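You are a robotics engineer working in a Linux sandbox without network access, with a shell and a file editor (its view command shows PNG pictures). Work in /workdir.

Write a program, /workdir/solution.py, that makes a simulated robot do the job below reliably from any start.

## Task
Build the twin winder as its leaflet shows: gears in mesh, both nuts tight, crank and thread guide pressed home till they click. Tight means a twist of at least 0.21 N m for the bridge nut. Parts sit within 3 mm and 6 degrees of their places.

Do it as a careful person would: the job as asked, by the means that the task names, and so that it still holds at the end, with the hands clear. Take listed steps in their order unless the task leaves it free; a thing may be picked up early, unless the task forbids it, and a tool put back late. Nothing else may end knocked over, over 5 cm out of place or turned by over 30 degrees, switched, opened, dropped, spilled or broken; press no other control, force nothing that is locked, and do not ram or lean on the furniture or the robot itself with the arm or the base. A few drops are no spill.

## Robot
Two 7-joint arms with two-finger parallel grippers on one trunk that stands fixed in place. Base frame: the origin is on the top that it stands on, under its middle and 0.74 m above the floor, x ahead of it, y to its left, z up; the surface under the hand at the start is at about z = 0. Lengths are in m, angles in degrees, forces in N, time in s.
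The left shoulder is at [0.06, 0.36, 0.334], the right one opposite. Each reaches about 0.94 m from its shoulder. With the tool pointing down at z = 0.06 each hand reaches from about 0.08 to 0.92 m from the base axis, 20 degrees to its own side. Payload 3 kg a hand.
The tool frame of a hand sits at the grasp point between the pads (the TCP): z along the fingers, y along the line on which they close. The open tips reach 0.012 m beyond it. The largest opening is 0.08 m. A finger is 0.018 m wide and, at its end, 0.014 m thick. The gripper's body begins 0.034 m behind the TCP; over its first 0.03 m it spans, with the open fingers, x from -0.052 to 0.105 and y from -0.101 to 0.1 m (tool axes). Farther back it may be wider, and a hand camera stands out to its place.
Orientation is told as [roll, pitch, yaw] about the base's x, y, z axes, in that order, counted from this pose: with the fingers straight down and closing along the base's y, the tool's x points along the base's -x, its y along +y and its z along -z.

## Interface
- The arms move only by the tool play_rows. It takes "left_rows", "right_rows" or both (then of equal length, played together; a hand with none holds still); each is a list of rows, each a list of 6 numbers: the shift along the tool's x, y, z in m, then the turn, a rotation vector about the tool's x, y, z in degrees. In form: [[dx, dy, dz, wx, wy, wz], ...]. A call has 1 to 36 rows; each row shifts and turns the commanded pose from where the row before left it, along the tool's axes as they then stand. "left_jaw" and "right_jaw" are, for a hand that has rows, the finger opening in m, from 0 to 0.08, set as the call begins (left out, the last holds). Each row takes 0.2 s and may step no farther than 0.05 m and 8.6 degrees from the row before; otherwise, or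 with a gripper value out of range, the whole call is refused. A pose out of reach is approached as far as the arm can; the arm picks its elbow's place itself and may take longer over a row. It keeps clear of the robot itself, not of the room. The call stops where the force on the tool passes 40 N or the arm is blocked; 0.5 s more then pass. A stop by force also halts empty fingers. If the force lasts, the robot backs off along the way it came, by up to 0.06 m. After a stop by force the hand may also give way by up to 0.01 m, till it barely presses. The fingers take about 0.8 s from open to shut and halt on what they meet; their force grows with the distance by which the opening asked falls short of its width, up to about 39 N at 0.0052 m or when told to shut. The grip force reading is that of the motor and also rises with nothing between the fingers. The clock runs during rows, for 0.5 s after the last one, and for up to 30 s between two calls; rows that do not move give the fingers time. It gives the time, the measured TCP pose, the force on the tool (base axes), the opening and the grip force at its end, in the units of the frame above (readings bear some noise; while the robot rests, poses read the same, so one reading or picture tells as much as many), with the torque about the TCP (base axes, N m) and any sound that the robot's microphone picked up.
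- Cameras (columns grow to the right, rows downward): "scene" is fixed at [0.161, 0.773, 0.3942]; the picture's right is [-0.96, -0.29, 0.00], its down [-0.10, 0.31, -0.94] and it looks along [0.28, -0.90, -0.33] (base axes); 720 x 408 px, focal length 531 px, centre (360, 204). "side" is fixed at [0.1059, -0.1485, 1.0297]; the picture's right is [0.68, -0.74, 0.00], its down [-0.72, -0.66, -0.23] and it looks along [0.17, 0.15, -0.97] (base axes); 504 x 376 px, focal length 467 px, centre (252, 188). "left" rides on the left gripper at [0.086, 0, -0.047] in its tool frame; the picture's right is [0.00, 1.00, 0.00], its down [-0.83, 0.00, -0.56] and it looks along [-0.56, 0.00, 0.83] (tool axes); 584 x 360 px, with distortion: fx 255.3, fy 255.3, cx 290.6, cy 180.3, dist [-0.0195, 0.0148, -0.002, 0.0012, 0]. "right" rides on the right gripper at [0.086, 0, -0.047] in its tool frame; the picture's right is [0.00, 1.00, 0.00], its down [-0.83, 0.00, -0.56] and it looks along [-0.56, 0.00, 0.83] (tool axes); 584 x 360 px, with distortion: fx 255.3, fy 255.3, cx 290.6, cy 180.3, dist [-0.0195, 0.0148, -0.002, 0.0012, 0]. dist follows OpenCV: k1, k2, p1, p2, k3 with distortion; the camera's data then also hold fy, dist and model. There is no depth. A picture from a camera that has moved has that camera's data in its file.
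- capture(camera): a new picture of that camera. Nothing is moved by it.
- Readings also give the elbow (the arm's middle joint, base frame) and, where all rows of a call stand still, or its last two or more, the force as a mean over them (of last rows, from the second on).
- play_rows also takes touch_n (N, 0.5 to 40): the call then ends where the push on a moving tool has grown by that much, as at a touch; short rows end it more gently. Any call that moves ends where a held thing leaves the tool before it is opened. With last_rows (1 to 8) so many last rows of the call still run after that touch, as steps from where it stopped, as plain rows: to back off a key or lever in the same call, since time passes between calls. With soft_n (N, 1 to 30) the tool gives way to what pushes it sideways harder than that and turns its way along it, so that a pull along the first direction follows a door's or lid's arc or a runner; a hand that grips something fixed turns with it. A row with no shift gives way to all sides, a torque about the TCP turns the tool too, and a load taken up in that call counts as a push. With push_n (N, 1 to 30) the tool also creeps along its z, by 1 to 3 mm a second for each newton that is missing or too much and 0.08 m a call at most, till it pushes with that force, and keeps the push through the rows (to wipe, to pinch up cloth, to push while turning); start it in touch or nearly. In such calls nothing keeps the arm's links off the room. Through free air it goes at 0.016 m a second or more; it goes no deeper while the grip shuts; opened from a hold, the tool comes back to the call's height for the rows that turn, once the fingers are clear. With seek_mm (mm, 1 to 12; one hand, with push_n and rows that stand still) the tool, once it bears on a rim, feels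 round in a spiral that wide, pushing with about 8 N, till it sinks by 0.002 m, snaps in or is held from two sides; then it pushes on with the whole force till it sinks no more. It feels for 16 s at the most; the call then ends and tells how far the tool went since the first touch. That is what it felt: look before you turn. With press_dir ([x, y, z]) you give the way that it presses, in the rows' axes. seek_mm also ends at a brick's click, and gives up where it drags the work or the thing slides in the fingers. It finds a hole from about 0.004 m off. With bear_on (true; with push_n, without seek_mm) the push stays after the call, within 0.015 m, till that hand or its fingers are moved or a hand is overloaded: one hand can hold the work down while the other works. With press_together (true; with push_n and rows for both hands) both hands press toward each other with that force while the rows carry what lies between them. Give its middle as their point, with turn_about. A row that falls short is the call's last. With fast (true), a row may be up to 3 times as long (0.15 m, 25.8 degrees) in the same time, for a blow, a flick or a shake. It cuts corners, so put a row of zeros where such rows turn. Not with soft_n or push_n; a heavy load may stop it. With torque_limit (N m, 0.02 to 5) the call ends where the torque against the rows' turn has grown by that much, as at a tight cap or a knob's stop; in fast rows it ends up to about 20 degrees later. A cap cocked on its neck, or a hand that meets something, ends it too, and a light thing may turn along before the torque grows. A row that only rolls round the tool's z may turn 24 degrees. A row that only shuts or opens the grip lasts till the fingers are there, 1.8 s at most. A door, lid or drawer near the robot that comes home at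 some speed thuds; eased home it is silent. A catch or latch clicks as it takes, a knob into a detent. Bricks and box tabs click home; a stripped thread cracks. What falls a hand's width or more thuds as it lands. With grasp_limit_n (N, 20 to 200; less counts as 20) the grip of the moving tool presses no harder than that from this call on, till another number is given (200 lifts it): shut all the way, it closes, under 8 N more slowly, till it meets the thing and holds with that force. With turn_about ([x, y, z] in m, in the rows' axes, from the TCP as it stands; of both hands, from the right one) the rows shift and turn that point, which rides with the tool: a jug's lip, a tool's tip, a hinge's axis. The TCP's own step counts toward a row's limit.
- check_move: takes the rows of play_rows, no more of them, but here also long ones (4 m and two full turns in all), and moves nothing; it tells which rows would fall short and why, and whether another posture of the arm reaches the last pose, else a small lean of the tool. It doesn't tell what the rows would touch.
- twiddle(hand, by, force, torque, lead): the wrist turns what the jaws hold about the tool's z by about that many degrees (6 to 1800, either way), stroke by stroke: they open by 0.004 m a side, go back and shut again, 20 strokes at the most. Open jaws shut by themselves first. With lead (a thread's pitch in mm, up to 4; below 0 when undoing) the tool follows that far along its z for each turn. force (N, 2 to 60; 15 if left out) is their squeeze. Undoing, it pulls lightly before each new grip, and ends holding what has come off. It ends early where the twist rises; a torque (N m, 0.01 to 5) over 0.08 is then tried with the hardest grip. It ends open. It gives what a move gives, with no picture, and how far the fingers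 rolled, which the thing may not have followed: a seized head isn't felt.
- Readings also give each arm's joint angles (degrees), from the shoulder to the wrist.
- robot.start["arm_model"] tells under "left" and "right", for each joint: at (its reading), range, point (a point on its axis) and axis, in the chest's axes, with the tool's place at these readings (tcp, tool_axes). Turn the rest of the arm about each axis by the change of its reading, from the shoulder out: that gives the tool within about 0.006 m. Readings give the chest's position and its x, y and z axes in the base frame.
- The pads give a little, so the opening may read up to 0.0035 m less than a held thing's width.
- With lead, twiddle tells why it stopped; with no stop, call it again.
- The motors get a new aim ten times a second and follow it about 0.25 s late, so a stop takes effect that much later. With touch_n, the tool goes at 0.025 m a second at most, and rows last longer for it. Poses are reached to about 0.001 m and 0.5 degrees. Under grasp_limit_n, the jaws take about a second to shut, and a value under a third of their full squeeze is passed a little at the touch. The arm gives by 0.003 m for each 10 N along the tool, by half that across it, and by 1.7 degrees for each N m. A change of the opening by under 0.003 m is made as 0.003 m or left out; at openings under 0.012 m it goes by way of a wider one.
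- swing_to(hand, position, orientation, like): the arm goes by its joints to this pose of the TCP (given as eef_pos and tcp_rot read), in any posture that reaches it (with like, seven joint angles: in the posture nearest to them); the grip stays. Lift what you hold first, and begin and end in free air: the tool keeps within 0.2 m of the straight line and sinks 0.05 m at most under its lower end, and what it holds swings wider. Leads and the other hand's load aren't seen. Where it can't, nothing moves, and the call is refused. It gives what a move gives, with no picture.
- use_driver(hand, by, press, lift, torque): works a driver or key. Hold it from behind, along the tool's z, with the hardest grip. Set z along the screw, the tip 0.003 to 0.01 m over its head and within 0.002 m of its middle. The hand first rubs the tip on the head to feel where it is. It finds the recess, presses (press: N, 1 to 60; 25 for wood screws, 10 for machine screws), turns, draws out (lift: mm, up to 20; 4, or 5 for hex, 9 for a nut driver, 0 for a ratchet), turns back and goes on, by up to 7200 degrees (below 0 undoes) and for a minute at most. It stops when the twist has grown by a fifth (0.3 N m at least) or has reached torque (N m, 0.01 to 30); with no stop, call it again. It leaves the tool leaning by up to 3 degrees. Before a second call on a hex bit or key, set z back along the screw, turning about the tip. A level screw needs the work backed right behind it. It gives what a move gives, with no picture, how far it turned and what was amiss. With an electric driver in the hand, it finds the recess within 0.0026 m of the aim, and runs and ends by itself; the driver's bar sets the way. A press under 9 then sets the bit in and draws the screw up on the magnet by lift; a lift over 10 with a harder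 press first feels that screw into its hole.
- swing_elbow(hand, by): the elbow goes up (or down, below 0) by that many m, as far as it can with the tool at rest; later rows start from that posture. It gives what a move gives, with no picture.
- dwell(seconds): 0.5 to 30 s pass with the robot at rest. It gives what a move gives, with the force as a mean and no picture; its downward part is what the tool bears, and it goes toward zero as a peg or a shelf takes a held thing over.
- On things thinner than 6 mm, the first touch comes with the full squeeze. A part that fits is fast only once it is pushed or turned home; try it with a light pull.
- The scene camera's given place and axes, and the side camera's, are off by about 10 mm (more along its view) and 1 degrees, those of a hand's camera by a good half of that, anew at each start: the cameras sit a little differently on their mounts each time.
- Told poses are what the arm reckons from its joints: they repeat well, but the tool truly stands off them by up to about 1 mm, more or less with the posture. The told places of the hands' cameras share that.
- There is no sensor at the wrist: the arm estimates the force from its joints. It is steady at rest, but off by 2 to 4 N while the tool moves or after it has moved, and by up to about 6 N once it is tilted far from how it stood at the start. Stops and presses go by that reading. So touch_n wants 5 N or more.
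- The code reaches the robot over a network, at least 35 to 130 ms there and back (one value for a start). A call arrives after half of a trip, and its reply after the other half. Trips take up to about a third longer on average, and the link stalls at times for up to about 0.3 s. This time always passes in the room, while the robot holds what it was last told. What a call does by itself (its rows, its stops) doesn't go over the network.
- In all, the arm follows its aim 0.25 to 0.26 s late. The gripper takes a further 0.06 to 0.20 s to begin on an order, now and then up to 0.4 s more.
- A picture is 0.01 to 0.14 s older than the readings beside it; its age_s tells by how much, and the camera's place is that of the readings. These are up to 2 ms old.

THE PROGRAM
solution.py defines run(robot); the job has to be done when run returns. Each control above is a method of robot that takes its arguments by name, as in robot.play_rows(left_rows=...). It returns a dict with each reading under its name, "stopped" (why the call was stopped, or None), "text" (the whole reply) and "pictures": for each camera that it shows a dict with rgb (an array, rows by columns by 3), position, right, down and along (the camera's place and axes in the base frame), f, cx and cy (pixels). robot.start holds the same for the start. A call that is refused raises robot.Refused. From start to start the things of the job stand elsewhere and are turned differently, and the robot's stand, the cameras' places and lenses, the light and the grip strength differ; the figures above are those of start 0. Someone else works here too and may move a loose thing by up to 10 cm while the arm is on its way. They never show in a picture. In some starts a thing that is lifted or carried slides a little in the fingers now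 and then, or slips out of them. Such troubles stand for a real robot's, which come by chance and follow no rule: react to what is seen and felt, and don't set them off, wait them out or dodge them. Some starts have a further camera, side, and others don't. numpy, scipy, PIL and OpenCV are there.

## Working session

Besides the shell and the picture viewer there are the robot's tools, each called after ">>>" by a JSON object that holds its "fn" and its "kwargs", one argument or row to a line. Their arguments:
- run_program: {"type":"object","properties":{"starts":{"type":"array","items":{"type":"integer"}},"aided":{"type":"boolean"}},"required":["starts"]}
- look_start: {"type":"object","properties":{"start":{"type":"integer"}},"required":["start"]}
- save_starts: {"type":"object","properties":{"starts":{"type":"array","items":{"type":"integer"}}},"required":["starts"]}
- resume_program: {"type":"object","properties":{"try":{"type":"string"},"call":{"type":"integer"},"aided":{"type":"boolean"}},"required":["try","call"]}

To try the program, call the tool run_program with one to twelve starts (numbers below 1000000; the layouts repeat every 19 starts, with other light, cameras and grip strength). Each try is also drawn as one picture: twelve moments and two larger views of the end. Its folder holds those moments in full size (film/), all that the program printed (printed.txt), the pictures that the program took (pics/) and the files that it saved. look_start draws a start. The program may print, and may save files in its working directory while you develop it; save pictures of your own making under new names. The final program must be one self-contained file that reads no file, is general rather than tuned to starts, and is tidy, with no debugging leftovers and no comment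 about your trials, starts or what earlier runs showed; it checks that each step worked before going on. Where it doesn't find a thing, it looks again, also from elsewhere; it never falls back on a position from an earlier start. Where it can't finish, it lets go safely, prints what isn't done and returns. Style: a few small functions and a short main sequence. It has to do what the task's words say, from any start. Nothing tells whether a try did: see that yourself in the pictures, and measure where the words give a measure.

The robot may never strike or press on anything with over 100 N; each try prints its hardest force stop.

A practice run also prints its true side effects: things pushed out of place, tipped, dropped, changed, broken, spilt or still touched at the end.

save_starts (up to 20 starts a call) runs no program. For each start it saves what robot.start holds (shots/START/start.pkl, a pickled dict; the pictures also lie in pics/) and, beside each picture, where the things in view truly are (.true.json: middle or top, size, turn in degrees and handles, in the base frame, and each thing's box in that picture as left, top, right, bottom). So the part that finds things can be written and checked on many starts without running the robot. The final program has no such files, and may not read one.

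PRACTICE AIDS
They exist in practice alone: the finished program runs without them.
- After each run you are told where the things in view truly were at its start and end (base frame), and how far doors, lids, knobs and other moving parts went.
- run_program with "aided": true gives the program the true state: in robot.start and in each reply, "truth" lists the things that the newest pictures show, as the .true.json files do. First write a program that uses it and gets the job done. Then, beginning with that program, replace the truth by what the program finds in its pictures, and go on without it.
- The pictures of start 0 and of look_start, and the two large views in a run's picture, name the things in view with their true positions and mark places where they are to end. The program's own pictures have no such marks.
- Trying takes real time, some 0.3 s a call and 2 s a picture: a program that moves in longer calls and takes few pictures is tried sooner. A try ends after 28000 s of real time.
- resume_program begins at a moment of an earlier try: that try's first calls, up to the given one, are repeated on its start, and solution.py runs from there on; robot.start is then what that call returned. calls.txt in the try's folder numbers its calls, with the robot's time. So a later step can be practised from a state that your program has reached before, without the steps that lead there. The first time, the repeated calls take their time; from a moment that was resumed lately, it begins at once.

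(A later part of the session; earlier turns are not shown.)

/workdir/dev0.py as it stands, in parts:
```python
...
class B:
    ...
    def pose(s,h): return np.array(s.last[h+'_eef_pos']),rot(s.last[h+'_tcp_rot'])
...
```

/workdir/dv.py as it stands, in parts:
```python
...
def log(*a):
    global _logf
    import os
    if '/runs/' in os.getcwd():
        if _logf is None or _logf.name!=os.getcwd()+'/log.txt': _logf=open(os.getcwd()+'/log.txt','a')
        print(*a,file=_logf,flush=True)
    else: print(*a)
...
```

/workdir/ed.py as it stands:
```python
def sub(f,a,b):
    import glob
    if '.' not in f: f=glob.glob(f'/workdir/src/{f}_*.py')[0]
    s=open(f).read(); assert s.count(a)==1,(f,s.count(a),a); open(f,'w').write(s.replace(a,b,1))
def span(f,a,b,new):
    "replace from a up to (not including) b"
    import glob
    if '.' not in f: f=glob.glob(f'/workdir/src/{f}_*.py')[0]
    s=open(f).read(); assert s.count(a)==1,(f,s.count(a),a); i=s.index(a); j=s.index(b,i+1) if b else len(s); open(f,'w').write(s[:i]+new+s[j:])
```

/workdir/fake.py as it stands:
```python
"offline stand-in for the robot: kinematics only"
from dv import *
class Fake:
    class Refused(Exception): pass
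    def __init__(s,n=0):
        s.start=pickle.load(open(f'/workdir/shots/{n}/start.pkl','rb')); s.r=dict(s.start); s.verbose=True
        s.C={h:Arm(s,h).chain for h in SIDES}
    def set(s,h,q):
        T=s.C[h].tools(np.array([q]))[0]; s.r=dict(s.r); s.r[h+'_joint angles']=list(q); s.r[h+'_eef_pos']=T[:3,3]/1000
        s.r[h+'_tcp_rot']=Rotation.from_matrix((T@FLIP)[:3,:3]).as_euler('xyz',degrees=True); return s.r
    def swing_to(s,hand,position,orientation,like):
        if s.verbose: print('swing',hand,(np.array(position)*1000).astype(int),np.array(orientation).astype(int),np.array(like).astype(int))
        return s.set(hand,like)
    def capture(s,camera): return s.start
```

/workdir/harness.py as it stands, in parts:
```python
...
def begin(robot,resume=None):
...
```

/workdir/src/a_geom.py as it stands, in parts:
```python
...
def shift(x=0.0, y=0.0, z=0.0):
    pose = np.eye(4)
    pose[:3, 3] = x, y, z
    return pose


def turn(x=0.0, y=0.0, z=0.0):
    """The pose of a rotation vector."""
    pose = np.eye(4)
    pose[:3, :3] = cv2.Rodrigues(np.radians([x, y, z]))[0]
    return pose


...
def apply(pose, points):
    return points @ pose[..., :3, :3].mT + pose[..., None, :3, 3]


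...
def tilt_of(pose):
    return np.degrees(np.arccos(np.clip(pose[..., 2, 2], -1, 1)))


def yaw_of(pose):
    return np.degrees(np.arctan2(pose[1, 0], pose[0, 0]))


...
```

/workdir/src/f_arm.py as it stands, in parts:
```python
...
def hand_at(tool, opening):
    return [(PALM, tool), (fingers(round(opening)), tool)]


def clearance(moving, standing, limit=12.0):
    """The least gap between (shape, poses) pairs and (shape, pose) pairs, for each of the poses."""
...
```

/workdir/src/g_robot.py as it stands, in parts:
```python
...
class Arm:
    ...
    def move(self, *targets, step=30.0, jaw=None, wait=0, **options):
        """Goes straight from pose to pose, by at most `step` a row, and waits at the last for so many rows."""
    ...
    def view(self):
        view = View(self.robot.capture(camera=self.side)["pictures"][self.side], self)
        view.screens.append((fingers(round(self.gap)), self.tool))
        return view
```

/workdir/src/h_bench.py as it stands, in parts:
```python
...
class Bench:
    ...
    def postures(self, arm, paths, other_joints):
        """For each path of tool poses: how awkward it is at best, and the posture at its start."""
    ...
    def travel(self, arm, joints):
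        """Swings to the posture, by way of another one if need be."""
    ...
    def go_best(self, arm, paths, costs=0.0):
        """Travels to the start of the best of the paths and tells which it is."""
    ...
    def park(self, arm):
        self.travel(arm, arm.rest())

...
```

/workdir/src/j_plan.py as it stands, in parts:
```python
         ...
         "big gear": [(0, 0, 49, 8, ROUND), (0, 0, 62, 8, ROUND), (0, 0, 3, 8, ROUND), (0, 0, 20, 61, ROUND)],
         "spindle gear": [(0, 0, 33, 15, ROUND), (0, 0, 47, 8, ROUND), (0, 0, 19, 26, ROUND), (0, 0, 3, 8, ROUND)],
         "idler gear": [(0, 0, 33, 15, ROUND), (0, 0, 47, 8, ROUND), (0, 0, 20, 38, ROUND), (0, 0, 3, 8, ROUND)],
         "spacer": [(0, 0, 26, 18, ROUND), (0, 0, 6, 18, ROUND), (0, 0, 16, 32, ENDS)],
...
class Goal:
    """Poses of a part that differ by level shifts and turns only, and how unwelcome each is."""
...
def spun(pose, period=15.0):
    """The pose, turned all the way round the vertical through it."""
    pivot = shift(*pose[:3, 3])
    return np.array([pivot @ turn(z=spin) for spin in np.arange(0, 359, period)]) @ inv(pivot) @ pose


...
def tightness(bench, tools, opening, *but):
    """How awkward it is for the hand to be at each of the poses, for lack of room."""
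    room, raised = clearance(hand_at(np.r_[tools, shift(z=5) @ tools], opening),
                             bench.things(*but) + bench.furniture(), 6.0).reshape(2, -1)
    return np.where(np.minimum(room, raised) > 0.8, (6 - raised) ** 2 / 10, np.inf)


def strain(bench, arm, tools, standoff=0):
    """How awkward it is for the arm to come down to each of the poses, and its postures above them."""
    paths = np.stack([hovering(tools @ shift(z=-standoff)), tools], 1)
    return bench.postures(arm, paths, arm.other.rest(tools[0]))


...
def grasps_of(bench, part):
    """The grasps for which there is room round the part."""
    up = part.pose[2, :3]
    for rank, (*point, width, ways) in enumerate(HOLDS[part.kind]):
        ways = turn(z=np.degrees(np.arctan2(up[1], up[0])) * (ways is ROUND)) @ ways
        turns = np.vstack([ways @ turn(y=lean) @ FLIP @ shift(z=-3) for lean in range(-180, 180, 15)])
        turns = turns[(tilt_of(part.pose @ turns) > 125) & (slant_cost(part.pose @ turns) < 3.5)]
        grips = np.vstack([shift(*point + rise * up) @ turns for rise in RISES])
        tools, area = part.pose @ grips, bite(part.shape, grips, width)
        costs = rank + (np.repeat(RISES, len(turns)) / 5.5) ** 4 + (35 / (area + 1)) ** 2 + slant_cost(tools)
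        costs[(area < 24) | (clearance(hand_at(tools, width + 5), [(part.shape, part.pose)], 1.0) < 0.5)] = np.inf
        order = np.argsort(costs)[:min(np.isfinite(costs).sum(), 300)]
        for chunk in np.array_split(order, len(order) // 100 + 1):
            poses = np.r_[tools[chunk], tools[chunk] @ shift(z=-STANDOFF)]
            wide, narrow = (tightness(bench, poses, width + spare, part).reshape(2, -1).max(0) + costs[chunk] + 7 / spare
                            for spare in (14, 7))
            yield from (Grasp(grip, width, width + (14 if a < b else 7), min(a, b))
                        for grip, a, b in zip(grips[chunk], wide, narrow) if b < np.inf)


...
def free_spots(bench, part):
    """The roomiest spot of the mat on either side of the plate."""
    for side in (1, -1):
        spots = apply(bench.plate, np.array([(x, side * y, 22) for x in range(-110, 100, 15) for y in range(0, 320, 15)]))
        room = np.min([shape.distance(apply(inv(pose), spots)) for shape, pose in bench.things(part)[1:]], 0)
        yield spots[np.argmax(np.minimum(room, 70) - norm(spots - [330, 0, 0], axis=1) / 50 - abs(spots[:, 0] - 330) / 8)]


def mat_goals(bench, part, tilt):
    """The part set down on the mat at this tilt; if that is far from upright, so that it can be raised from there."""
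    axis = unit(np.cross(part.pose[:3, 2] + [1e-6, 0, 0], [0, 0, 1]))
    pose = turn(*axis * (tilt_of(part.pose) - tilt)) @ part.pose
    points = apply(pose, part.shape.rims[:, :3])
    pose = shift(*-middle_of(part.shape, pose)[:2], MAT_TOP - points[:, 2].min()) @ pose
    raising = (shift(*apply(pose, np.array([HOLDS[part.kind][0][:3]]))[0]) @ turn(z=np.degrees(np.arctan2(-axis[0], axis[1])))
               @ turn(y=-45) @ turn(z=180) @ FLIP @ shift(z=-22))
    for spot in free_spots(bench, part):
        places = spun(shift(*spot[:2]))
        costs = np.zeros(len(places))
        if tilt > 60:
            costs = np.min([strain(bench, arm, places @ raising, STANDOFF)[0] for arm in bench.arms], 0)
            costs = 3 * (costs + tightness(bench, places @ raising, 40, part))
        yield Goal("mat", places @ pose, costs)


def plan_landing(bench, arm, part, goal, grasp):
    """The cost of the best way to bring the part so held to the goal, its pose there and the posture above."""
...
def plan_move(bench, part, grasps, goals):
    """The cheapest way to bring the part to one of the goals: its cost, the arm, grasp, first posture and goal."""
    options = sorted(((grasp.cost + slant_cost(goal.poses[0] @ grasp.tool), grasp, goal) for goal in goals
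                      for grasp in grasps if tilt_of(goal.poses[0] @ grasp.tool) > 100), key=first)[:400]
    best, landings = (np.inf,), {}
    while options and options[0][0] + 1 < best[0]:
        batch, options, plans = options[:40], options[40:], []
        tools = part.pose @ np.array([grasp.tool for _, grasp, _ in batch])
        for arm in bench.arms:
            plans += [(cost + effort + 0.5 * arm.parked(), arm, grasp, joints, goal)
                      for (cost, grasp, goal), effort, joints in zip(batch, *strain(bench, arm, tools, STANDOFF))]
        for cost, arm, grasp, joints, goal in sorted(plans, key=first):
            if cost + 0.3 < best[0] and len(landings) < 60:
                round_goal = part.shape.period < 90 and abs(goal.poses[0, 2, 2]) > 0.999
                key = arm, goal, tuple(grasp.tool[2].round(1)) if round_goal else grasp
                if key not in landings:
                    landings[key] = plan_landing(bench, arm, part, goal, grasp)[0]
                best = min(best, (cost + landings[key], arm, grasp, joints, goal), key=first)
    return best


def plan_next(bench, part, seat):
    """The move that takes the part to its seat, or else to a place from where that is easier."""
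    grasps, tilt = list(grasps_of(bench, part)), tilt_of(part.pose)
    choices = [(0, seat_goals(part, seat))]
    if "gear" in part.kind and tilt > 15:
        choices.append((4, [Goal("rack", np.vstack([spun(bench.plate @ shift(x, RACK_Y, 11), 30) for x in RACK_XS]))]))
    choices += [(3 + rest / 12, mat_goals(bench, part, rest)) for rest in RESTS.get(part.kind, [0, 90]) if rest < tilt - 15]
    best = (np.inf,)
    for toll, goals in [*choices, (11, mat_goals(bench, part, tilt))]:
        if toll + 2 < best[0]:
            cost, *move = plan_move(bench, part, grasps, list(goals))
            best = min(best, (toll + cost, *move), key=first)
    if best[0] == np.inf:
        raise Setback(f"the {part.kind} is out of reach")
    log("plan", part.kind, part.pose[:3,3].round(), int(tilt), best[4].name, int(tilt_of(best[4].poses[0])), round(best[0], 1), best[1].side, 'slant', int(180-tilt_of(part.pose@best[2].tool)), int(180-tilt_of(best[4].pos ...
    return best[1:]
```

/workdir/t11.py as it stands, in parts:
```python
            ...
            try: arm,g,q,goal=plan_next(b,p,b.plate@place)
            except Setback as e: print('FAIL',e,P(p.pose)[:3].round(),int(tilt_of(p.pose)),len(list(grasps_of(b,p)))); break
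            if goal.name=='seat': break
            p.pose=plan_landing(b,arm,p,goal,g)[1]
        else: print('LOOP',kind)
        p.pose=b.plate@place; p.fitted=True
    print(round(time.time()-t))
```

```bash
cd /workdir && export OMP_NUM_THREADS=1 OPENBLAS_NUM_THREADS=1; python3 - <<'E'
from ed import *
sub('j','for lean in range(-180, 180, 15)','for lean in np.arange(-180, 180, 7.5)')
sub('j','"spindle gear": [(0, 0, 33, 15, ROUND), (0, 0, 47, 8, ROUND),','"spindle gear": [(0, 0, 36, 15, ROUND), (0, 0, 48, 8, ROUND),')
sub('j','"idler gear": [(0, 0, 33, 15, ROUND), (0, 0, 47, 8, ROUND),','"idler gear": [(0, 0, 36, 15, ROUND), (0, 0, 49, 8, ROUND),')
sub('j','grasp.tool) > 100)','grasp.tool) > 89)')
sub('j','RESTS.get(part.kind, [0, 90]) if rest < tilt - 15','RESTS.get(part.kind, [0, 15, 22, 90]) if rest < tilt - 20')
sub('j','min(np.isfinite(costs).sum(), 300)','min(np.isfinite(costs).sum(), 400)')
span('j','    raising = (shift','        yield Goal("mat"','''    hold = shift(*apply(pose, np.array([HOLDS[part.kind][0][:3]]))[0]) @ turn(z=np.degrees(np.arctan2(axis[0], -axis[1])))
    raisings = [hold @ turn(y=slant) @ turn(z=yaw) @ FLIP @ shift(z=-20) for slant, yaw in ((45, 0), (22, 180))]
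    for spot in free_spots(bench, part):
        places = spun(shift(*spot[:2]))
        costs = 8.0 * (norm((places @ pose - part.pose)[:, :3, 2:] * [100, 1], axis=(1, 2)) < 70)
        for tools in [places @ raising for raising in raisings if tilt > 60]:
            effort = np.min([strain(bench, arm, tools, STANDOFF)[0] for arm in bench.arms], 0)
            costs += np.minimum(effort + tightness(bench, tools, 40, part), 4)
''')
sub('t11.py',"p.pose=plan_landing(b,arm,p,goal,g)[1]\n","p.pose=plan_landing(b,arm,p,goal,g)[1]\n            if tilt_of(p.pose)<23: p.pose=shift(*p.pose[:2,3],11 if goal.name=='rack' else 9)@turn(z=yaw_of(p.pose))\n")
sub('t11.py',"len(list(grasps_of(b,p)))); break","len(list(grasps_of(b,p)))); pickle.dump((b.plate,[(x.kind,x.pose) for x in b.parts],b.parts.index(p),place),open(f'v/fail{n}.pkl','wb')); break")
E
./pl 0 3 5 6 7 11 13
```

```text
start 0
spindle gear [181 214 19] 105 mat 105 18.5 right slant 22 22 at [-7 2 33] 29 [71 20 3 114 25 53 57]
spindle gear [350 323 29] 105 mat 105 12.7 right slant 0 0 at [-3 1 35] 29 [67 37 0 88 0 54 5]
spindle gear [308 310 29] 105 mat 105 14.1 left slant 22 22 at [-5 1 36] 29 [12 -13 3 157 -4 58 -9]
spindle gear [229 -320 29] 105 mat 105 12.8 left slant 0 0 at [-3 1 35] 29 [73 37 0 86 0 55 -105]
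LOOP spindle gear
guide [336 -324 13] 84 mat 84 14.0 left slant 2 2 at [-8 -0 24] 24 [65 43 0 77 2 59 -90]
crank [459 -317 18] 90 seat 0 10.3 right slant 22 67 at [29 9 24] 28 [3 -5 -8 153 39 35 -112]
30
start 3
crank [405 -363 19] 86 seat 0 8.3 right slant 19 67 at [29 8 24] 28 [1 -4 5 147 -3 56 -188]
15
start 5
bush [248 101 9] 0 mat 0 16.8 right slant 29 29 at [0 1 23] 23 [65 23 5 109 -10 77 -190]
FAIL the spacer is out of reach [165 -452 9] 0 50
crank [359 -471 20] 90 seat 0 8.0 left slant 38 52 at [13 9 13] 61 [72 52 -2 77 -6 12 -174]
20
start 6
spindle gear [501 230 19] 107 mat 107 18.9 right slant 12 12 at [-4 4 17] 40 [56 40 -3 85 -9 47 -123]
spindle gear [328 325 31] 107 mat 107 12.4 right slant 2 2 at [-2 2 35] 29 [67 34 0 92 0 49 -11]
spindle gear [295 308 31] 107 mat 107 16.1 right slant 2 2 at [-2 2 35] 29 [66 36 0 88 2 54 -88]
spindle gear [328 325 31] 107 mat 107 12.4 right slant 2 2 at [-2 2 35] 29 [67 34 0 92 0 49 -11]
LOOP spindle gear
red reel [307 -436 16] 89 seat 179 6.1 right slant 53 37 at [5 -0 8] 45 [-35 -8 -11 159 36 73 23]
crank [517 -267 9] 89 seat 0 8.8 left slant 36 52 at [32 9 25] 28 [78 38 -23 101 -26 13 -119]
26
start 7
spacer [182 -241 9] 87 mat 87 17.1 left slant 24 24 at [-8 0 25] 32 [70 26 3 106 25 58 55]
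spacer [238 -254 18] 87 seat 0 6.2 left slant 27 60 at [-8 0 28] 32 [59 16 10 131 -50 7 55]
crank [379 -343 13] 117 mat 117 16.0 left slant 8 8 at [15 8 7] 61 [68 52 -2 61 -7 64 10]
crank [287 -162 23] 117 mat 90 17.7 left slant 12 14 at [31 7 20] 28 [61 24 1 106 0 60 -173]
crank [294 -149 19] 90 seat 0 7.2 left slant 45 44 at [31 7 25] 28 [73 50 0 65 -19 104 -25]
25
start 11
bush [115 222 9] 95 mat 95 21.9 right slant 35 35 at [9 2 19] 30 [65 25 7 108 34 62 50]
bush [324 104 18] 95 mat 22 9.9 right slant 20 52 at [8 2 18] 30 [57 24 0 105 4 69 -169]
crank [390 -356 19] 90 mat 22 12.3 left slant 15 52 at [30 8 24] 21 [57 42 4 80 15 53 -80]
21
start 13
bush [26 156 -0] 0 seat 0 8.8 right slant 7 7 at [0 -0 24] 30 [9 44 81 134 -57 47 -179]
spindle gear [453 279 18] 104 mat 104 18.6 right slant 0 0 at [-4 4 18] 33 [57 48 0 68 0 62 -118]
spindle gear [299 347 28] 104 mat 104 17.3 right slant 7 7 at [-4 4 35] 29 [65 50 1 65 6 67 -111]
spindle gear [340 375 28] 104 mat 104 13.8 right slant 7 7 at [-4 4 35] 29 [68 41 0 83 0 48 -2]
spindle gear [300 355 28] 104 mat 104 16.2 right slant 7 7 at [-4 4 35] 29 [65 48 1 69 6 63 -97]
LOOP spindle gear
FAIL the guide is out of reach [312 -256 14] 83 0
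red reel [202 -349 17] 90 seat 0 9.8 right slant 47 44 at [-7 1 40] 38 [-93 -37 59 167 40 92 13]
crank [393 -245 19] 91 seat 0 10.8 left slant 23 67 at [29 9 24] 28 [71 48 -3 67 -19 73 -60]
34
```

```bash
cd /workdir && cat > solution.py <<'E'
import sys
sys.path.insert(0,'/workdir')
from harness import *
def run(robot):
    b=begin(robot); B,A=b.arms
    b.park(B)
    T=spun(shift(310,0,250)@turn(y=-90)@FLIP); log('x down?',T[0,2,0])
    c,q=b.postures(A,T[:,None],B.joints); log('PROBE costs',c.round(1))
    i=b.go_best(A,T[:,None]); A.move(A.aim,jaw=16); log('PROBE A',A.joints)
    U=spun(shift(310,0,250+24)@FLIP)
    c,q=b.postures(B,np.stack([shift(z=60)@U,U],1),A.joints); log('PROBE costs',c.round(1),clearance(hand_at(U,30),hand_at(A.tool,16)).round(1))
    for j in (i,(i+6)%24,(i+12)%24,(i+18)%24):
        if c[j]==np.inf: continue
        try: b.travel(B,q[j])
        except Setback as e: log('PROBE',j,e); continue
        B.move(shift(z=40)@U[j],jaw=30)
        r=robot.check_move(left_rows=[[0,0,.002,0,0,0]]*26); log('PROBE',j,r['text'][:600])
        if clearance(hand_at(U[j][None],30),hand_at(A.tool,16))[0]>1:
            b.view(B); B.move(U[j],step=5,touch_n=7); log('PROBE reached',(B.tool-U[j])[:3,3],B.reply['stopped']); B.move(shift(z=60)@U[j])
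E
```

```text
(no output)
```

>>> {"fn": "run_program", "kwargs": {
  "starts": [0]
}}

```text
start 0: the program ran to its end; ended at 146 s after 75 calls; force stops 0; side effects: none; picture: runs/016_start0/film.png
truly, at the start (base frame, m): brass bush middle [0.237, 0.097, 0.018], turned -170.0 degrees; brass bush middle [0.356, 0.144, 0.018], turned -28.0 degrees; brass bush middle [0.49, 0.182, 0.018], turned -140.0 degrees; brass bush middle [0.431, 0.164, 0.018], turned 70.0 degrees; big gear middle [0.151, 0.09, 0.04], turned 75.0 degrees; spindle gear middle [0.15, 0.214, 0.01], turned 135.0 degrees; idler gear middle [0.306, 0.302, 0.034], turned 12.0 degrees; spindle gear middle [0.505, 0.267, 0.033], turned -168.0 degrees; bridge bar middle [0.465, -0.02, 0.023], turned -90.0 degrees; spacer tube middle [0.239, -0.09, 0.025], turned 31.0 degrees; red thread bobbin middle [0.295, -0.25, 0.016], turned -90.0 degrees; red thread reel middle [0.248, -0.396, 0.024], turned 43.0 degrees; spacer tube middle [0.295, -0.185, 0.025], turned -90.0 degrees; green thread bobbin middle [0.184, -0.314, 0.012], turned 102.0 degrees; green thread reel middle [0.312, -0.412, 0.015], turned -177.0 degrees; bridge nut middle [0.344, -0.208, 0.016], turned 41.0 degrees
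truly, at the end (base frame, m): brass bush middle [0.237, 0.097, 0.018], turned -170.0 degrees; brass bush middle [0.356, 0.144, 0.018], turned -28.0 degrees; brass bush middle [0.49, 0.182, 0.018], turned -140.0 degrees; brass bush middle [0.431, 0.164, 0.018], turned 70.0 degrees; big gear middle [0.151, 0.09, 0.04], turned 75.0 degrees; spindle gear middle [0.15, 0.214, 0.01], turned 135.0 degrees; idler gear middle [0.306, 0.302, 0.034], turned 12.0 degrees; spindle gear middle [0.505, 0.267, 0.033], turned -168.0 degrees; bridge bar middle [0.465, -0.02, 0.023], turned -90.0 degrees; spacer tube middle [0.239, -0.09, 0.025], turned 31.0 degrees; red thread bobbin middle [0.295, -0.25, 0.016], turned -90.0 degrees; red thread reel middle [0.248, -0.396, 0.024], turned 43.0 degrees; spacer tube middle [0.295, -0.185, 0.025], turned -90.0 degrees; green thread bobbin middle [0.184, -0.314, 0.012], turned 102.0 degrees; green thread reel middle [0.312, -0.412, 0.015], turned -177.0 degrees; bridge nut middle [0.344, -0.208, 0.016], turned 41.0 degrees
<string>:755: UserWarning: Gimbal lock detected. Setting third angle to zero since it is not possible to uniquely determine all angles.
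```

```bash
cd /workdir && ./lg 0 | grep -A1 "PROBE\|mount\|differs\|REFUS" | cut -c1-650
```

```text
mount [-2.49 3.31 18.59 -0.2 0.09 0.35] [0. 0. 0.2]
mount [-3.23 1.88 -6.96 -0.16 0.3 -0.48] [-1.09 -0.46 1.4 ]
plate [339.1 -20.23 0. 0. 0. -0.1 ]
--
PROBE costs [13.4 6.1 inf inf 27.5 4.1 2.3 1.4 1. 0.8 0.7 0.6 0.6 0.4 0.3 0.2 0.2 0.6 1. 1.3 1.7 2.2 4.1 5. ]
 #74 t144.9 swing r [310.4 0.1 250.3] F [0.7, -5.3, -1.0] gap 80.0 
--
PROBE A [ 46. 45.6 6.3 80.8 8.8 143. -168.4]
PROBE costs [inf inf inf inf inf inf inf inf inf inf inf inf inf inf inf inf inf inf inf inf inf inf inf inf] [-0. -0. -0. 0.5 -0. -0. -0. -2.1 -4.4 -3.8 -4.4 -2.1 -0. -0. -0.9 -4.5 -1.9 -0. -0. -2.1 -4.4 -3.8 -4.4 -2.1]
```

```bash
cd /workdir && cat > solution.py <<'E'
import sys
sys.path.insert(0,'/workdir')
from harness import *
def run(robot):
    b=begin(robot); B,A=b.arms
    b.park(B)
    part=shift(340,0,250)@turn(x=-45)
    T=(part@turn(z=90)@turn(y=-90)@FLIP); log('PROBE cam along part axis',T[:3,0]@part[:3,2],T[:3,2])
    b.go_best(A,T[None,None]); A.move(A.aim,jaw=16); log('PROBE A',A.joints)
    U=np.array([part@shift(z=26)@turn(z=a)@FLIP for a in range(0,360,30)])
    c,q=b.postures(B,np.stack([U@shift(z=-60),U],1),A.joints); cl=clearance(hand_at(U,30),hand_at(A.tool,16)); log('PROBE costs',c.round(1),cl.round(1))
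    for j in range(0,12,3):
        if c[j]==np.inf: continue
        try: b.travel(B,q[j])
        except Setback as e: log('PROBE',j,e); continue
        B.move(U[j]@shift(z=-40),jaw=30)
        r=robot.check_move(left_rows=[[0,0,.002,0,0,0]]*26); log('PROBE',j,B.joints,r['text'][:600])
        if cl[j]>1:
            b.view(B); B.move(U[j],step=5,touch_n=7); log('PROBE reached',(B.tool-U[j])[:3,3],B.reply['stopped']); B.move(U[j]@shift(z=-60))
E
```

```text
(no output)
```

>>> {"fn": "run_program", "kwargs": {
  "starts": [0]
}}

```text
start 0: the program ran to its end; ended at 33 s after 19 calls; force stops 0; side effects: none; picture: runs/017_start0/film.png
truly, at the start (base frame, m): brass bush middle [0.237, 0.097, 0.018], turned -170.0 degrees; brass bush middle [0.356, 0.144, 0.018], turned -28.0 degrees; brass bush middle [0.49, 0.182, 0.018], turned -140.0 degrees; brass bush middle [0.431, 0.164, 0.018], turned 70.0 degrees; big gear middle [0.151, 0.09, 0.04], turned 75.0 degrees; spindle gear middle [0.15, 0.214, 0.01], turned 135.0 degrees; idler gear middle [0.306, 0.302, 0.034], turned 12.0 degrees; spindle gear middle [0.505, 0.267, 0.033], turned -168.0 degrees; bridge bar middle [0.465, -0.02, 0.023], turned -90.0 degrees; spacer tube middle [0.239, -0.09, 0.025], turned 31.0 degrees; red thread bobbin middle [0.295, -0.25, 0.016], turned -90.0 degrees; red thread reel middle [0.248, -0.396, 0.024], turned 43.0 degrees; spacer tube middle [0.295, -0.185, 0.025], turned -90.0 degrees; green thread bobbin middle [0.184, -0.314, 0.012], turned 102.0 degrees; green thread reel middle [0.312, -0.412, 0.015], turned -177.0 degrees; bridge nut middle [0.344, -0.208, 0.016], turned 41.0 degrees
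truly, at the end (base frame, m): brass bush middle [0.237, 0.097, 0.018], turned -170.0 degrees; brass bush middle [0.356, 0.144, 0.018], turned -28.0 degrees; brass bush middle [0.49, 0.182, 0.018], turned -140.0 degrees; brass bush middle [0.431, 0.164, 0.018], turned 70.0 degrees; big gear middle [0.151, 0.09, 0.04], turned 75.0 degrees; spindle gear middle [0.15, 0.214, 0.01], turned 135.0 degrees; idler gear middle [0.306, 0.302, 0.034], turned 12.0 degrees; spindle gear middle [0.505, 0.267, 0.033], turned -168.0 degrees; bridge bar middle [0.465, -0.02, 0.023], turned -90.0 degrees; spacer tube middle [0.239, -0.09, 0.025], turned 31.0 degrees; red thread bobbin middle [0.295, -0.25, 0.016], turned -90.0 degrees; red thread reel middle [0.248, -0.396, 0.024], turned 43.0 degrees; spacer tube middle [0.295, -0.185, 0.025], turned -90.0 degrees; green thread bobbin middle [0.184, -0.314, 0.012], turned 102.0 degrees; green thread reel middle [0.312, -0.412, 0.015], turned -177.0 degrees; bridge nut middle [0.344, -0.208, 0.016], turned 41.0 degrees
```

```bash
cd /workdir && ./lg 0 | grep -v ^part | cut -c1-550
```

```text
/workdir/runs/017_start0
 #1 t1.2 swing l [575.8 159.2 355.8] F [1.0, -0.1, 1.0] gap 80.0 
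 #2 t4.5 swing l [248.2 878.5 257.1] F [-1.4, -2.4, -0.4] gap 80.0 
PROBE cam along part axis -1.0 [ 0. 0.71 -0.71]
 #3 t8.2 swing r [339.7 -0.2 250.1] F [1.3, 1.7, -0.8] gap 80.0 
 #4 t9.5 play_ r {right_jaw: 0.016} [339.9 -0.3 249.9] F [1.3, 1.6, -0.8] gap 15.7 
PROBE A [ 45.4 -14.8 4.6 154.3 85.1 28.1 -114.4]
PROBE costs [1.3 1.3 1.3 1.3 1.8 2.1 1.6 1.3 1.3 1.3 1.3 1.3] [-1.6 0.2 3.1 -1.4 3.1 0.1 -1.6 0.2 3.1 3.6 3.1 0.1]
 #5 t13.5 swing l [340. 60.4 310.2] F [-1.1, -1.5, 0.6] gap 80.0 
 #6 t14.7 play_ l {left_jaw: 0.03} [340.5 46.5 296.3] F [0.5, -2.5, -0.8] gap 29.9 
PROBE 0 [ 42. -28. 0.9 160. 68.9 34.1 -12. ] every row is in reach
 #7 t17.7 swing l [339.7 60.7 310.7] F [-1.0, -1.4, 0.6] gap 29.9 
 #8 t18.5 play_ l {left_jaw: 0.03} [339.9 46.4 296.4] F [-1.3, -1.1, -0.8] gap 29.9 
PROBE 3 [ 42.7 -28.1 0.2 160.1 69. 33.9 77.6] every row is in reach
 #9 t25.3 swing l [340. 60.8 311. ] F [-1.5, -0.5, -0.2] gap 29.9 
 #10 t26.1 play_ l {left_jaw: 0.03} [339.9 46.7 296. ] F [-1.1, -1.5, 0.7] gap 29.9 
PROBE 6 [ 67.7 -31.2 -23.9 162. 54.5 23.3 -183.1] every row is in reach
 #11 t28.9 swing l [339.7 60.5 311. ] F [-1.4, -1.1, -0.5] gap 29.9 
 #12 t29.6 play_ l {left_jaw: 0.03} [339.9 46.4 296. ] F [-0.6, 0.1, 0.0] gap 29.9 
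PROBE 9 [ 43. -28. 0. 160.1 68.3 33.7 -101.7] every row is in reach
 #14 t31.9 play_ l {touch_n: 7} [340.2 17.9 268.3] F [-0.8, -0.9, 0.4] gap 29.9 
PROBE reached [ 0.2 -0.48 0.11] None
 #15 t33.0 play_ l [339.7 61.5 309.7] F [-0.6, -0.4, 1.2] gap 29.9 
```

```bash
cd /workdir && ls && wc -l src/*.py && cat src/a_geom.py src/b_shape.py src/c_kit.py
```

```text
__pycache__
cache
cal004.pkl
colours.pkl
data.py
dev0.py
dv.py
ed.py
fake.py
harness.py
k_seat_old.py
lg
lgs
meas.py
pics
pl
runs
s_test1.py
s_test2.py
shots
solution.py
src
src_old1
start0
t1.py
t10.py
t11.py
t12.py
t13.py
t14.py
t15.py
t16.py
t17.py
t2.py
t2b.py
t3.py
t4.py
t5.py
t6.py
t7.py
t8.py
t9.py
v
   61 src/a_geom.py
  132 src/b_shape.py
   85 src/c_kit.py
  206 src/d_see.py
  134 src/f_arm.py
   69 src/g_robot.py
   99 src/h_bench.py
  156 src/i_survey.py
  177 src/j_plan.py
 1119 total
"""Builds the twin winder. Lengths are in mm, angles in degrees, poses are 4 x 4 matrices."""
import contextlib
import copy
import functools
import itertools
import operator
from dataclasses import dataclass

import cv2
import numpy as np
from scipy import ndimage
from scipy.spatial.transform import Rotation

# ---------------------------------------------------------------- poses


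def shift(x=0.0, y=0.0, z=0.0):
    pose = np.eye(4)
    pose[:3, 3] = x, y, z
    return pose


def turn(x=0.0, y=0.0, z=0.0):
    """The pose of a rotation vector."""
    pose = np.eye(4)
    pose[:3, :3] = cv2.Rodrigues(np.radians([x, y, z]))[0]
    return pose


def rotvec(pose):
    axis = (pose - pose.mT)[..., [2, 0, 1], [1, 2, 0]]
    angle = np.arctan2(norm(axis, axis=-1), np.linalg.trace(pose[..., :3, :3]) - 1)
    return unit(axis) * np.degrees(angle)[..., None]


def nudge(step):
    return shift(*step[:3]) @ turn(*step[3:])


def apply(pose, points):
    return points @ pose[..., :3, :3].mT + pose[..., None, :3, 3]


def unit(vectors):
    return vectors / (norm(vectors, axis=-1, keepdims=True) + 1e-9)


def tilt_of(pose):
    return np.degrees(np.arccos(np.clip(pose[..., 2, 2], -1, 1)))


def yaw_of(pose):
    return np.degrees(np.arctan2(pose[1, 0], pose[0, 0]))


def wrapped(angle, period=360.0):
    return (angle + period / 2) % period - period / 2


inv, norm, first = np.linalg.inv, np.linalg.norm, operator.itemgetter(0)
FLIP = turn(y=180)

# ---------------------------------------------------------------- shapes

# Each paint's log lightness, redness and yellowness against the mat, and how much these vary.
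PAINTS = {"black": (-1.0, 0, -0.09, 0.27, 0.06, 0.08), "brass": (-0.5, 0.17, 0.6, 0.4, 0.08, 0.2),
          "grey": (-0.15, -0.01, -0.11, 0.33, 0.045, 0.05), "green": (-0.8, -0.42, 0.01, 0.35, 0.14, 0.09),
          "orange": (-0.5, 0.47, 0.5, 0.4, 0.11, 0.19), "red": (-0.85, 0.68, 0.23, 0.35, 0.19, 0.08),
          "wood": (-0.2, 0.12, 0.24, 0.25, 0.06, 0.06), "mat": (-0.03, 0.005, 0.01, 0.2, 0.035, 0.045),
          "shade": (-0.6, 0.05, 0.05, 0.35, 0.05, 0.06), "table": (-0.68, 0.2, 0.11, 0.25, 0.07, 0.08),
          "grain": (-0.65, 0.3, 0.26, 0.2, 0.06, 0.07), "blue": (-0.4, -0.3, -0.45, 0.3, 0.1, 0.12),
          "cloth": (-0.4, -0.1, 0.12, 0.35, 0.05, 0.08)}
PART_PAINTS = 7


@dataclass
class Solid:
    """An upright box, or the cylinder inside it, with the outlines that its top and foot show."""
    low: tuple
    high: tuple
    radius: float
    paint: str
    outlines: list
    holes: tuple = ()
    smooth: bool = False


def ring(x, y, radius, count=24):
    angles = np.arange(count) * 2 * np.pi / count
    return np.c_[x + radius * np.cos(angles), y + radius * np.sin(angles)]


def rod(radius, foot, top, paint="grey", x=0, y=0, bore=0):
    return Solid((x - radius, y - radius, foot), (x + radius, y + radius, top), radius, paint,
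                 [ring(x, y, radius, 12 if radius < 5 else 24)], ((x, y, bore),) if bore else (), True)


def box(half_x, half_y, foot, top, paint="grey", x=0, y=0, holes=()):
    corners = np.array([[-1, -1], [1, -1], [1, 1], [-1, 1]]) * [half_x, half_y] + [x, y]
    return Solid((*corners[0], foot), (*corners[2], top), 1e4, paint, [corners], holes)


def wheel(teeth, foot, top, paint):
    """A spur wheel of module 2 with a tooth on its x axis."""
    tooth = np.array([teeth - 2.6 - 1.9j, teeth + 1.4 - 0.5j, teeth + 1.4 + 0.5j, teeth - 2.6 + 1.9j])
    outline = np.outer(np.exp(2j * np.pi * np.arange(teeth) / teeth), tooth).ravel()
    return Solid((-teeth, -teeth, foot), (teeth, teeth, top), teeth - 0.5, paint,
                 [np.c_[outline.real, outline.imag]])


def edge_samples(outline, spacing):
    """Points along a closed outline, with their outward normals."""
    samples = []
    for start, end in zip(outline, np.roll(outline, -1, axis=0)):
        count = max(1, round(norm(end - start) / spacing))
        along = unit(end - start)
        samples += [(*(start + (end - start) * (i + 0.5) / count), along[1], -along[0]) for i in range(count)]
    return samples


class Shape:
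    """A union of solids, the most striking one first.

    It looks the same after a turn by `period` about its axis (0: after any), and upside down if `reversible`.
    """

    def __init__(self, *solids, spacing=3.0, period=0, reversible=False, toothless=None):
        self.period, self.reversible, self.toothless = period, reversible, toothless or self
        self.low = np.array([s.low for s in solids], float)
        self.high = np.array([s.high for s in solids], float)
        self.radius = np.array([s.radius for s in solids], float)
        self.paints = np.array([list(PAINTS).index(s.paint) for s in solids])
        self.centre = (self.low + self.high) / 2
        self.middle = (self.low.min(0) + self.high.max(0)) / 2
        self.half = self.high.max(0) - self.middle
        self.size = norm(self.half)
        rims, flanks, skin = [], [], []
        for index, solid in enumerate(solids):
            foot, top = solid.low[2], solid.high[2]
            levels = np.linspace(foot, top, 2 * max(1, round((top - foot) / spacing * 1.5)) + 1)[1::2]
            around = edge_samples(solid.outlines[0], spacing)
            bores = [s for hole in solid.holes for s in edge_samples(ring(*hole, 16)[::-1], 9)]
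            for z, up in ((foot, -1), (top, 1)):
                rims += [(x, y, z, nx, ny, 0, 0, 0, up) for x, y, nx, ny in around + bores]
                skin += [(x - 2 * nx, y - 2 * ny, z, 0, 0, up, index) for x, y, nx, ny in around[1::2]]
            skin += [(x, y, z, nx, ny, 0, index) for x, y, nx, ny in around[1::2] for z in levels[::2]]
            if solid.smooth:
                flanks += [(*self.centre[index, :2], z, side * solid.radius) for z in levels for side in (-1, 1)]
        self.rims, self.flanks, self.skin = np.array(rims), np.reshape(flanks, (-1, 4)), np.array(skin)
        self.rims = self.rims[self.distance(self.rims[:, :3]) > -1.9]
        self.points = np.float32(np.insert(np.r_[self.rims[:, :3], self.skin[:, :3], self.centre].T, 3, 1, 0))

    def distance(self, points):
        return self.distances(points).min(-1)

    def distances(self, points):
        x, y, z = (abs(points[..., i, None] - self.centre[:, i]) for i in range(3))
        half_x, half_y, half_z = (self.high - self.centre).T
        side, cap = np.maximum(np.maximum(x - half_x, y - half_y), np.sqrt(x * x + y * y) - self.radius), z - half_z
        return np.where((side > 0) & (cap > 0), np.sqrt(side * side + cap * cap), np.maximum(side, cap))

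    def hides(self, points, eye, skin=0.25):
        """Which points the eye cannot see for this shape."""
        rays = (eye - points + 1e-7)[:, None]
        ends = (self.low + skin - points[:, None]) / rays, (self.high - skin - points[:, None]) / rays
        offset, flat = points[:, None, :2] - self.centre[:, :2], rays[..., :2]
        square = (flat ** 2).sum(-1)
        nearest = -(offset * flat).sum(-1) / square
        half = np.sqrt(np.maximum(nearest ** 2 - ((offset ** 2).sum(-1) - (self.radius - skin) ** 2) / square, 0))
        enter = np.maximum(np.minimum(*ends).max(-1), np.maximum(nearest - half, 0))
        leave = np.minimum(np.maximum(*ends).min(-1), np.minimum(nearest + half, 1))
        return (leave > enter).any(1)

    def contour(self, eye):
        """The edge points that the eye sees, and their tangents."""
        points, side, cap = np.split(self.rims, 3, axis=1)
        faces = np.any([((eye - points) * normal).sum(1) > 0 for normal in (side, cap)], 0)
        points, tangents = points[faces], np.cross(cap, side)[faces]
        towards = (eye - self.flanks[:, :3]) * [1, 1, 0]
        radius = self.flanks[:, 3:]
        lean = np.clip(radius / (norm(towards, axis=1, keepdims=True) + 1e-6), -1, 1)
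        out = unit(towards) * lean + np.cross([0, 0, 1], unit(towards)) * np.sqrt(1 - lean ** 2)
        points = np.r_[points, self.flanks[:, :3] + out * radius]
        tangents = np.r_[tangents, np.tile([0, 0, 1], (len(out), 1))]
        seen = ~self.hides(points, eye)
        return points[seen], tangents[seen]

    def surface(self, eye, up):
        """The surface points that face both the eye and the light from above, and their paints."""
        normals = self.skin[:, 3:6]
        skin = self.skin[((unit(eye - self.skin[:, :3]) * normals).sum(1) > 0.3) & (normals @ up > 0.3)]
        skin = skin[~self.hides(skin[:, :3], eye)]
        return skin[:, :3], self.paints[skin[:, 6].astype(int)]

# ---------------------------------------------------------------- the kit, in the frame of its base plate

COLOURS = ("red", "green")
MAT_TOP, PLATE_TOP, PARTS_TOP = 9.0, 25.0, 100.0
GEAR_ROW, REEL_ROW, RACK_XS, RACK_Y = -22, 38, (-105, -25, 40, 100), 245
GEAR_YS, POST_YS, REEL_YS, GUIDE_Y = (-50, -20, 10, 52), (100, -100), (10, -50), 75

PLATE = Shape(box(60, 120, PLATE_TOP - 0.6, PLATE_TOP,
                  holes=[*((GEAR_ROW, y, 8.5) for y in GEAR_YS), (REEL_ROW, GUIDE_Y, 5.3)]),
              *(rod(4, PLATE_TOP, PLATE_TOP + 51, x=GEAR_ROW, y=y) for y in POST_YS),
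              *(rod(2.9, PLATE_TOP, PLATE_TOP + 41, x=REEL_ROW, y=y) for y in REEL_YS), spacing=4)
MAT = Shape(box(155, 360, 0, MAT_TOP, x=4), spacing=40)
HOLDERS = Shape(box(120, 16, MAT_TOP, 25, x=-2, y=RACK_Y), box(16, 16, MAT_TOP, 25, x=50, y=-255),
                box(60, 120, MAT_TOP, PLATE_TOP - 1),
                *(box(26, 4.5, MAT_TOP, 19, x=125, y=y) for y in (-70, 70)),
                *(box(66, 11, MAT_TOP, 17, y=y) for y in (-101, 101)), box(11, 126, MAT_TOP, 17), spacing=8)
TABLE = Shape(box(1000, 1000, -100, 0), spacing=2000)
LEAFLET, LEAFLET_POSE = Shape(box(60, 207, 0, 305, x=60), spacing=20), shift(172) @ turn(y=30)
CLOTH = Shape(box(140, 130, 0, 80, x=20, y=550), spacing=100)


def gear(teeth, paint, shoulder, top):
    axle = [rod(7.5, 22, 36, paint), rod(4, 0.3, shoulder), *[rod(2.8, shoulder, top - 0.5)] * (top > shoulder + 1)]
    return Shape(wheel(teeth, 14, 22, paint), *axle, period=360 / teeth,
                 toothless=Shape(rod(teeth, 14, 22, paint), *axle))


def reel(paint):
    return Shape(rod(14.9, 4, 44, paint), rod(15.5, 0, 4, "wood", bore=3.6), rod(15.5, 44, 48, "wood", bore=3.6),
                 reversible=True)


SHAPES = {
    "bush": Shape(rod(7.8, 0.2, 17.8, "brass", bore=4.4), reversible=True),
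    "big gear": gear(30, "grey", 70, 80),
    "spindle gear": gear(12, "black", 49, 65),
    "idler gear": gear(18, "orange", 49.5, 50),
    "spacer": Shape(rod(9, 0, 32, bore=4.4), reversible=True),
    "bar": Shape(box(16, 114, 0, 8, holes=[*((0, y, 5) for y in GEAR_YS), *((0, y, 4.5) for y in POST_YS)]), period=360),
    "nut": Shape(rod(14.7, 5, 14, "brass", bore=4), rod(8, 0, 5, "brass", bore=4)),
    "guide": Shape(rod(9, 42.5, 53), rod(9, 34.5, 39), rod(4.9, 0, 42.5)),
    "red reel": reel("red"),
    "green reel": reel("green"),
    "red bobbin": Shape(rod(12.5, 0, 13, "red", bore=3.3), reversible=True),
    "green bobbin": Shape(rod(12.5, 0, 13, "green", bore=3.3), reversible=True),
    "crank": Shape(rod(7.3, 8, 27, "red", x=30), rod(5.5, 4, 8, "red", x=30), rod(10, 0, 11, bore=3),
                   box(14.5, 6.8, 0, 4, x=21), period=360),
}
# The leaflet's order, with the place of each part's foot.
STEPS = [*(("bush", shift(GEAR_ROW, y, 15)) for y in GEAR_YS),
         *((f"{kind} gear", shift(GEAR_ROW, y, 19)) for kind, y in zip(("spindle", "idler", "spindle", "big"), GEAR_YS)),
         *(("spacer", shift(GEAR_ROW, y, PLATE_TOP)) for y in POST_YS),
         ("bar", shift(GEAR_ROW, 0, 57)),
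         *(("nut", shift(GEAR_ROW, y, 65)) for y in POST_YS),
         ("guide", shift(REEL_ROW, GUIDE_Y, 13)),
         *((f"{colour} reel", shift(REEL_ROW, y, PLATE_TOP)) for colour, y in zip(COLOURS, REEL_YS)),
         *((f"{colour} bobbin", shift(GEAR_ROW, y, 68)) for colour, y in zip(COLOURS, REEL_YS)),
         ("crank", shift(GEAR_ROW, GEAR_YS[-1], 89) @ turn(z=-90))]


@dataclass
class Fit:
    """How a part goes home: the height over its seat at which it meets its mate, the push (N) and twist that
    work it down, and the height of the face to press on."""
    entry: float
    push: float
    twist: float
    face: float


FITS = {"bush": Fit(9.5, 24, 10, 18), "big gear": Fit(14, 8, 2, 80), "spindle gear": Fit(14, 8, 4, 65),
        "idler gear": Fit(14, 8, 3, 50), "spacer": Fit(51, 20, 6, 32), "bar": Fit(42, 14, 0.4, 8),
        "nut": Fit(10, 6, 0, 14), "guide": Fit(12, 30, 5, 53), "crank": Fit(10, 30, 3, 11),
        **{f"{colour} reel": Fit(41, 16, 6, 48) for colour in COLOURS},
        **{f"{colour} bobbin": Fit(16, 20, 6, 13) for colour in COLOURS}}


class Part:
    """A piece of the kit. Its pose is None while it is carried or lost."""

    def __init__(self, kind):
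        self.kind, self.shape, self.fit = kind, SHAPES[kind], FITS[kind]
        self.pose = self.last_seen = self.in_hand = None
        self.fitted = False
```

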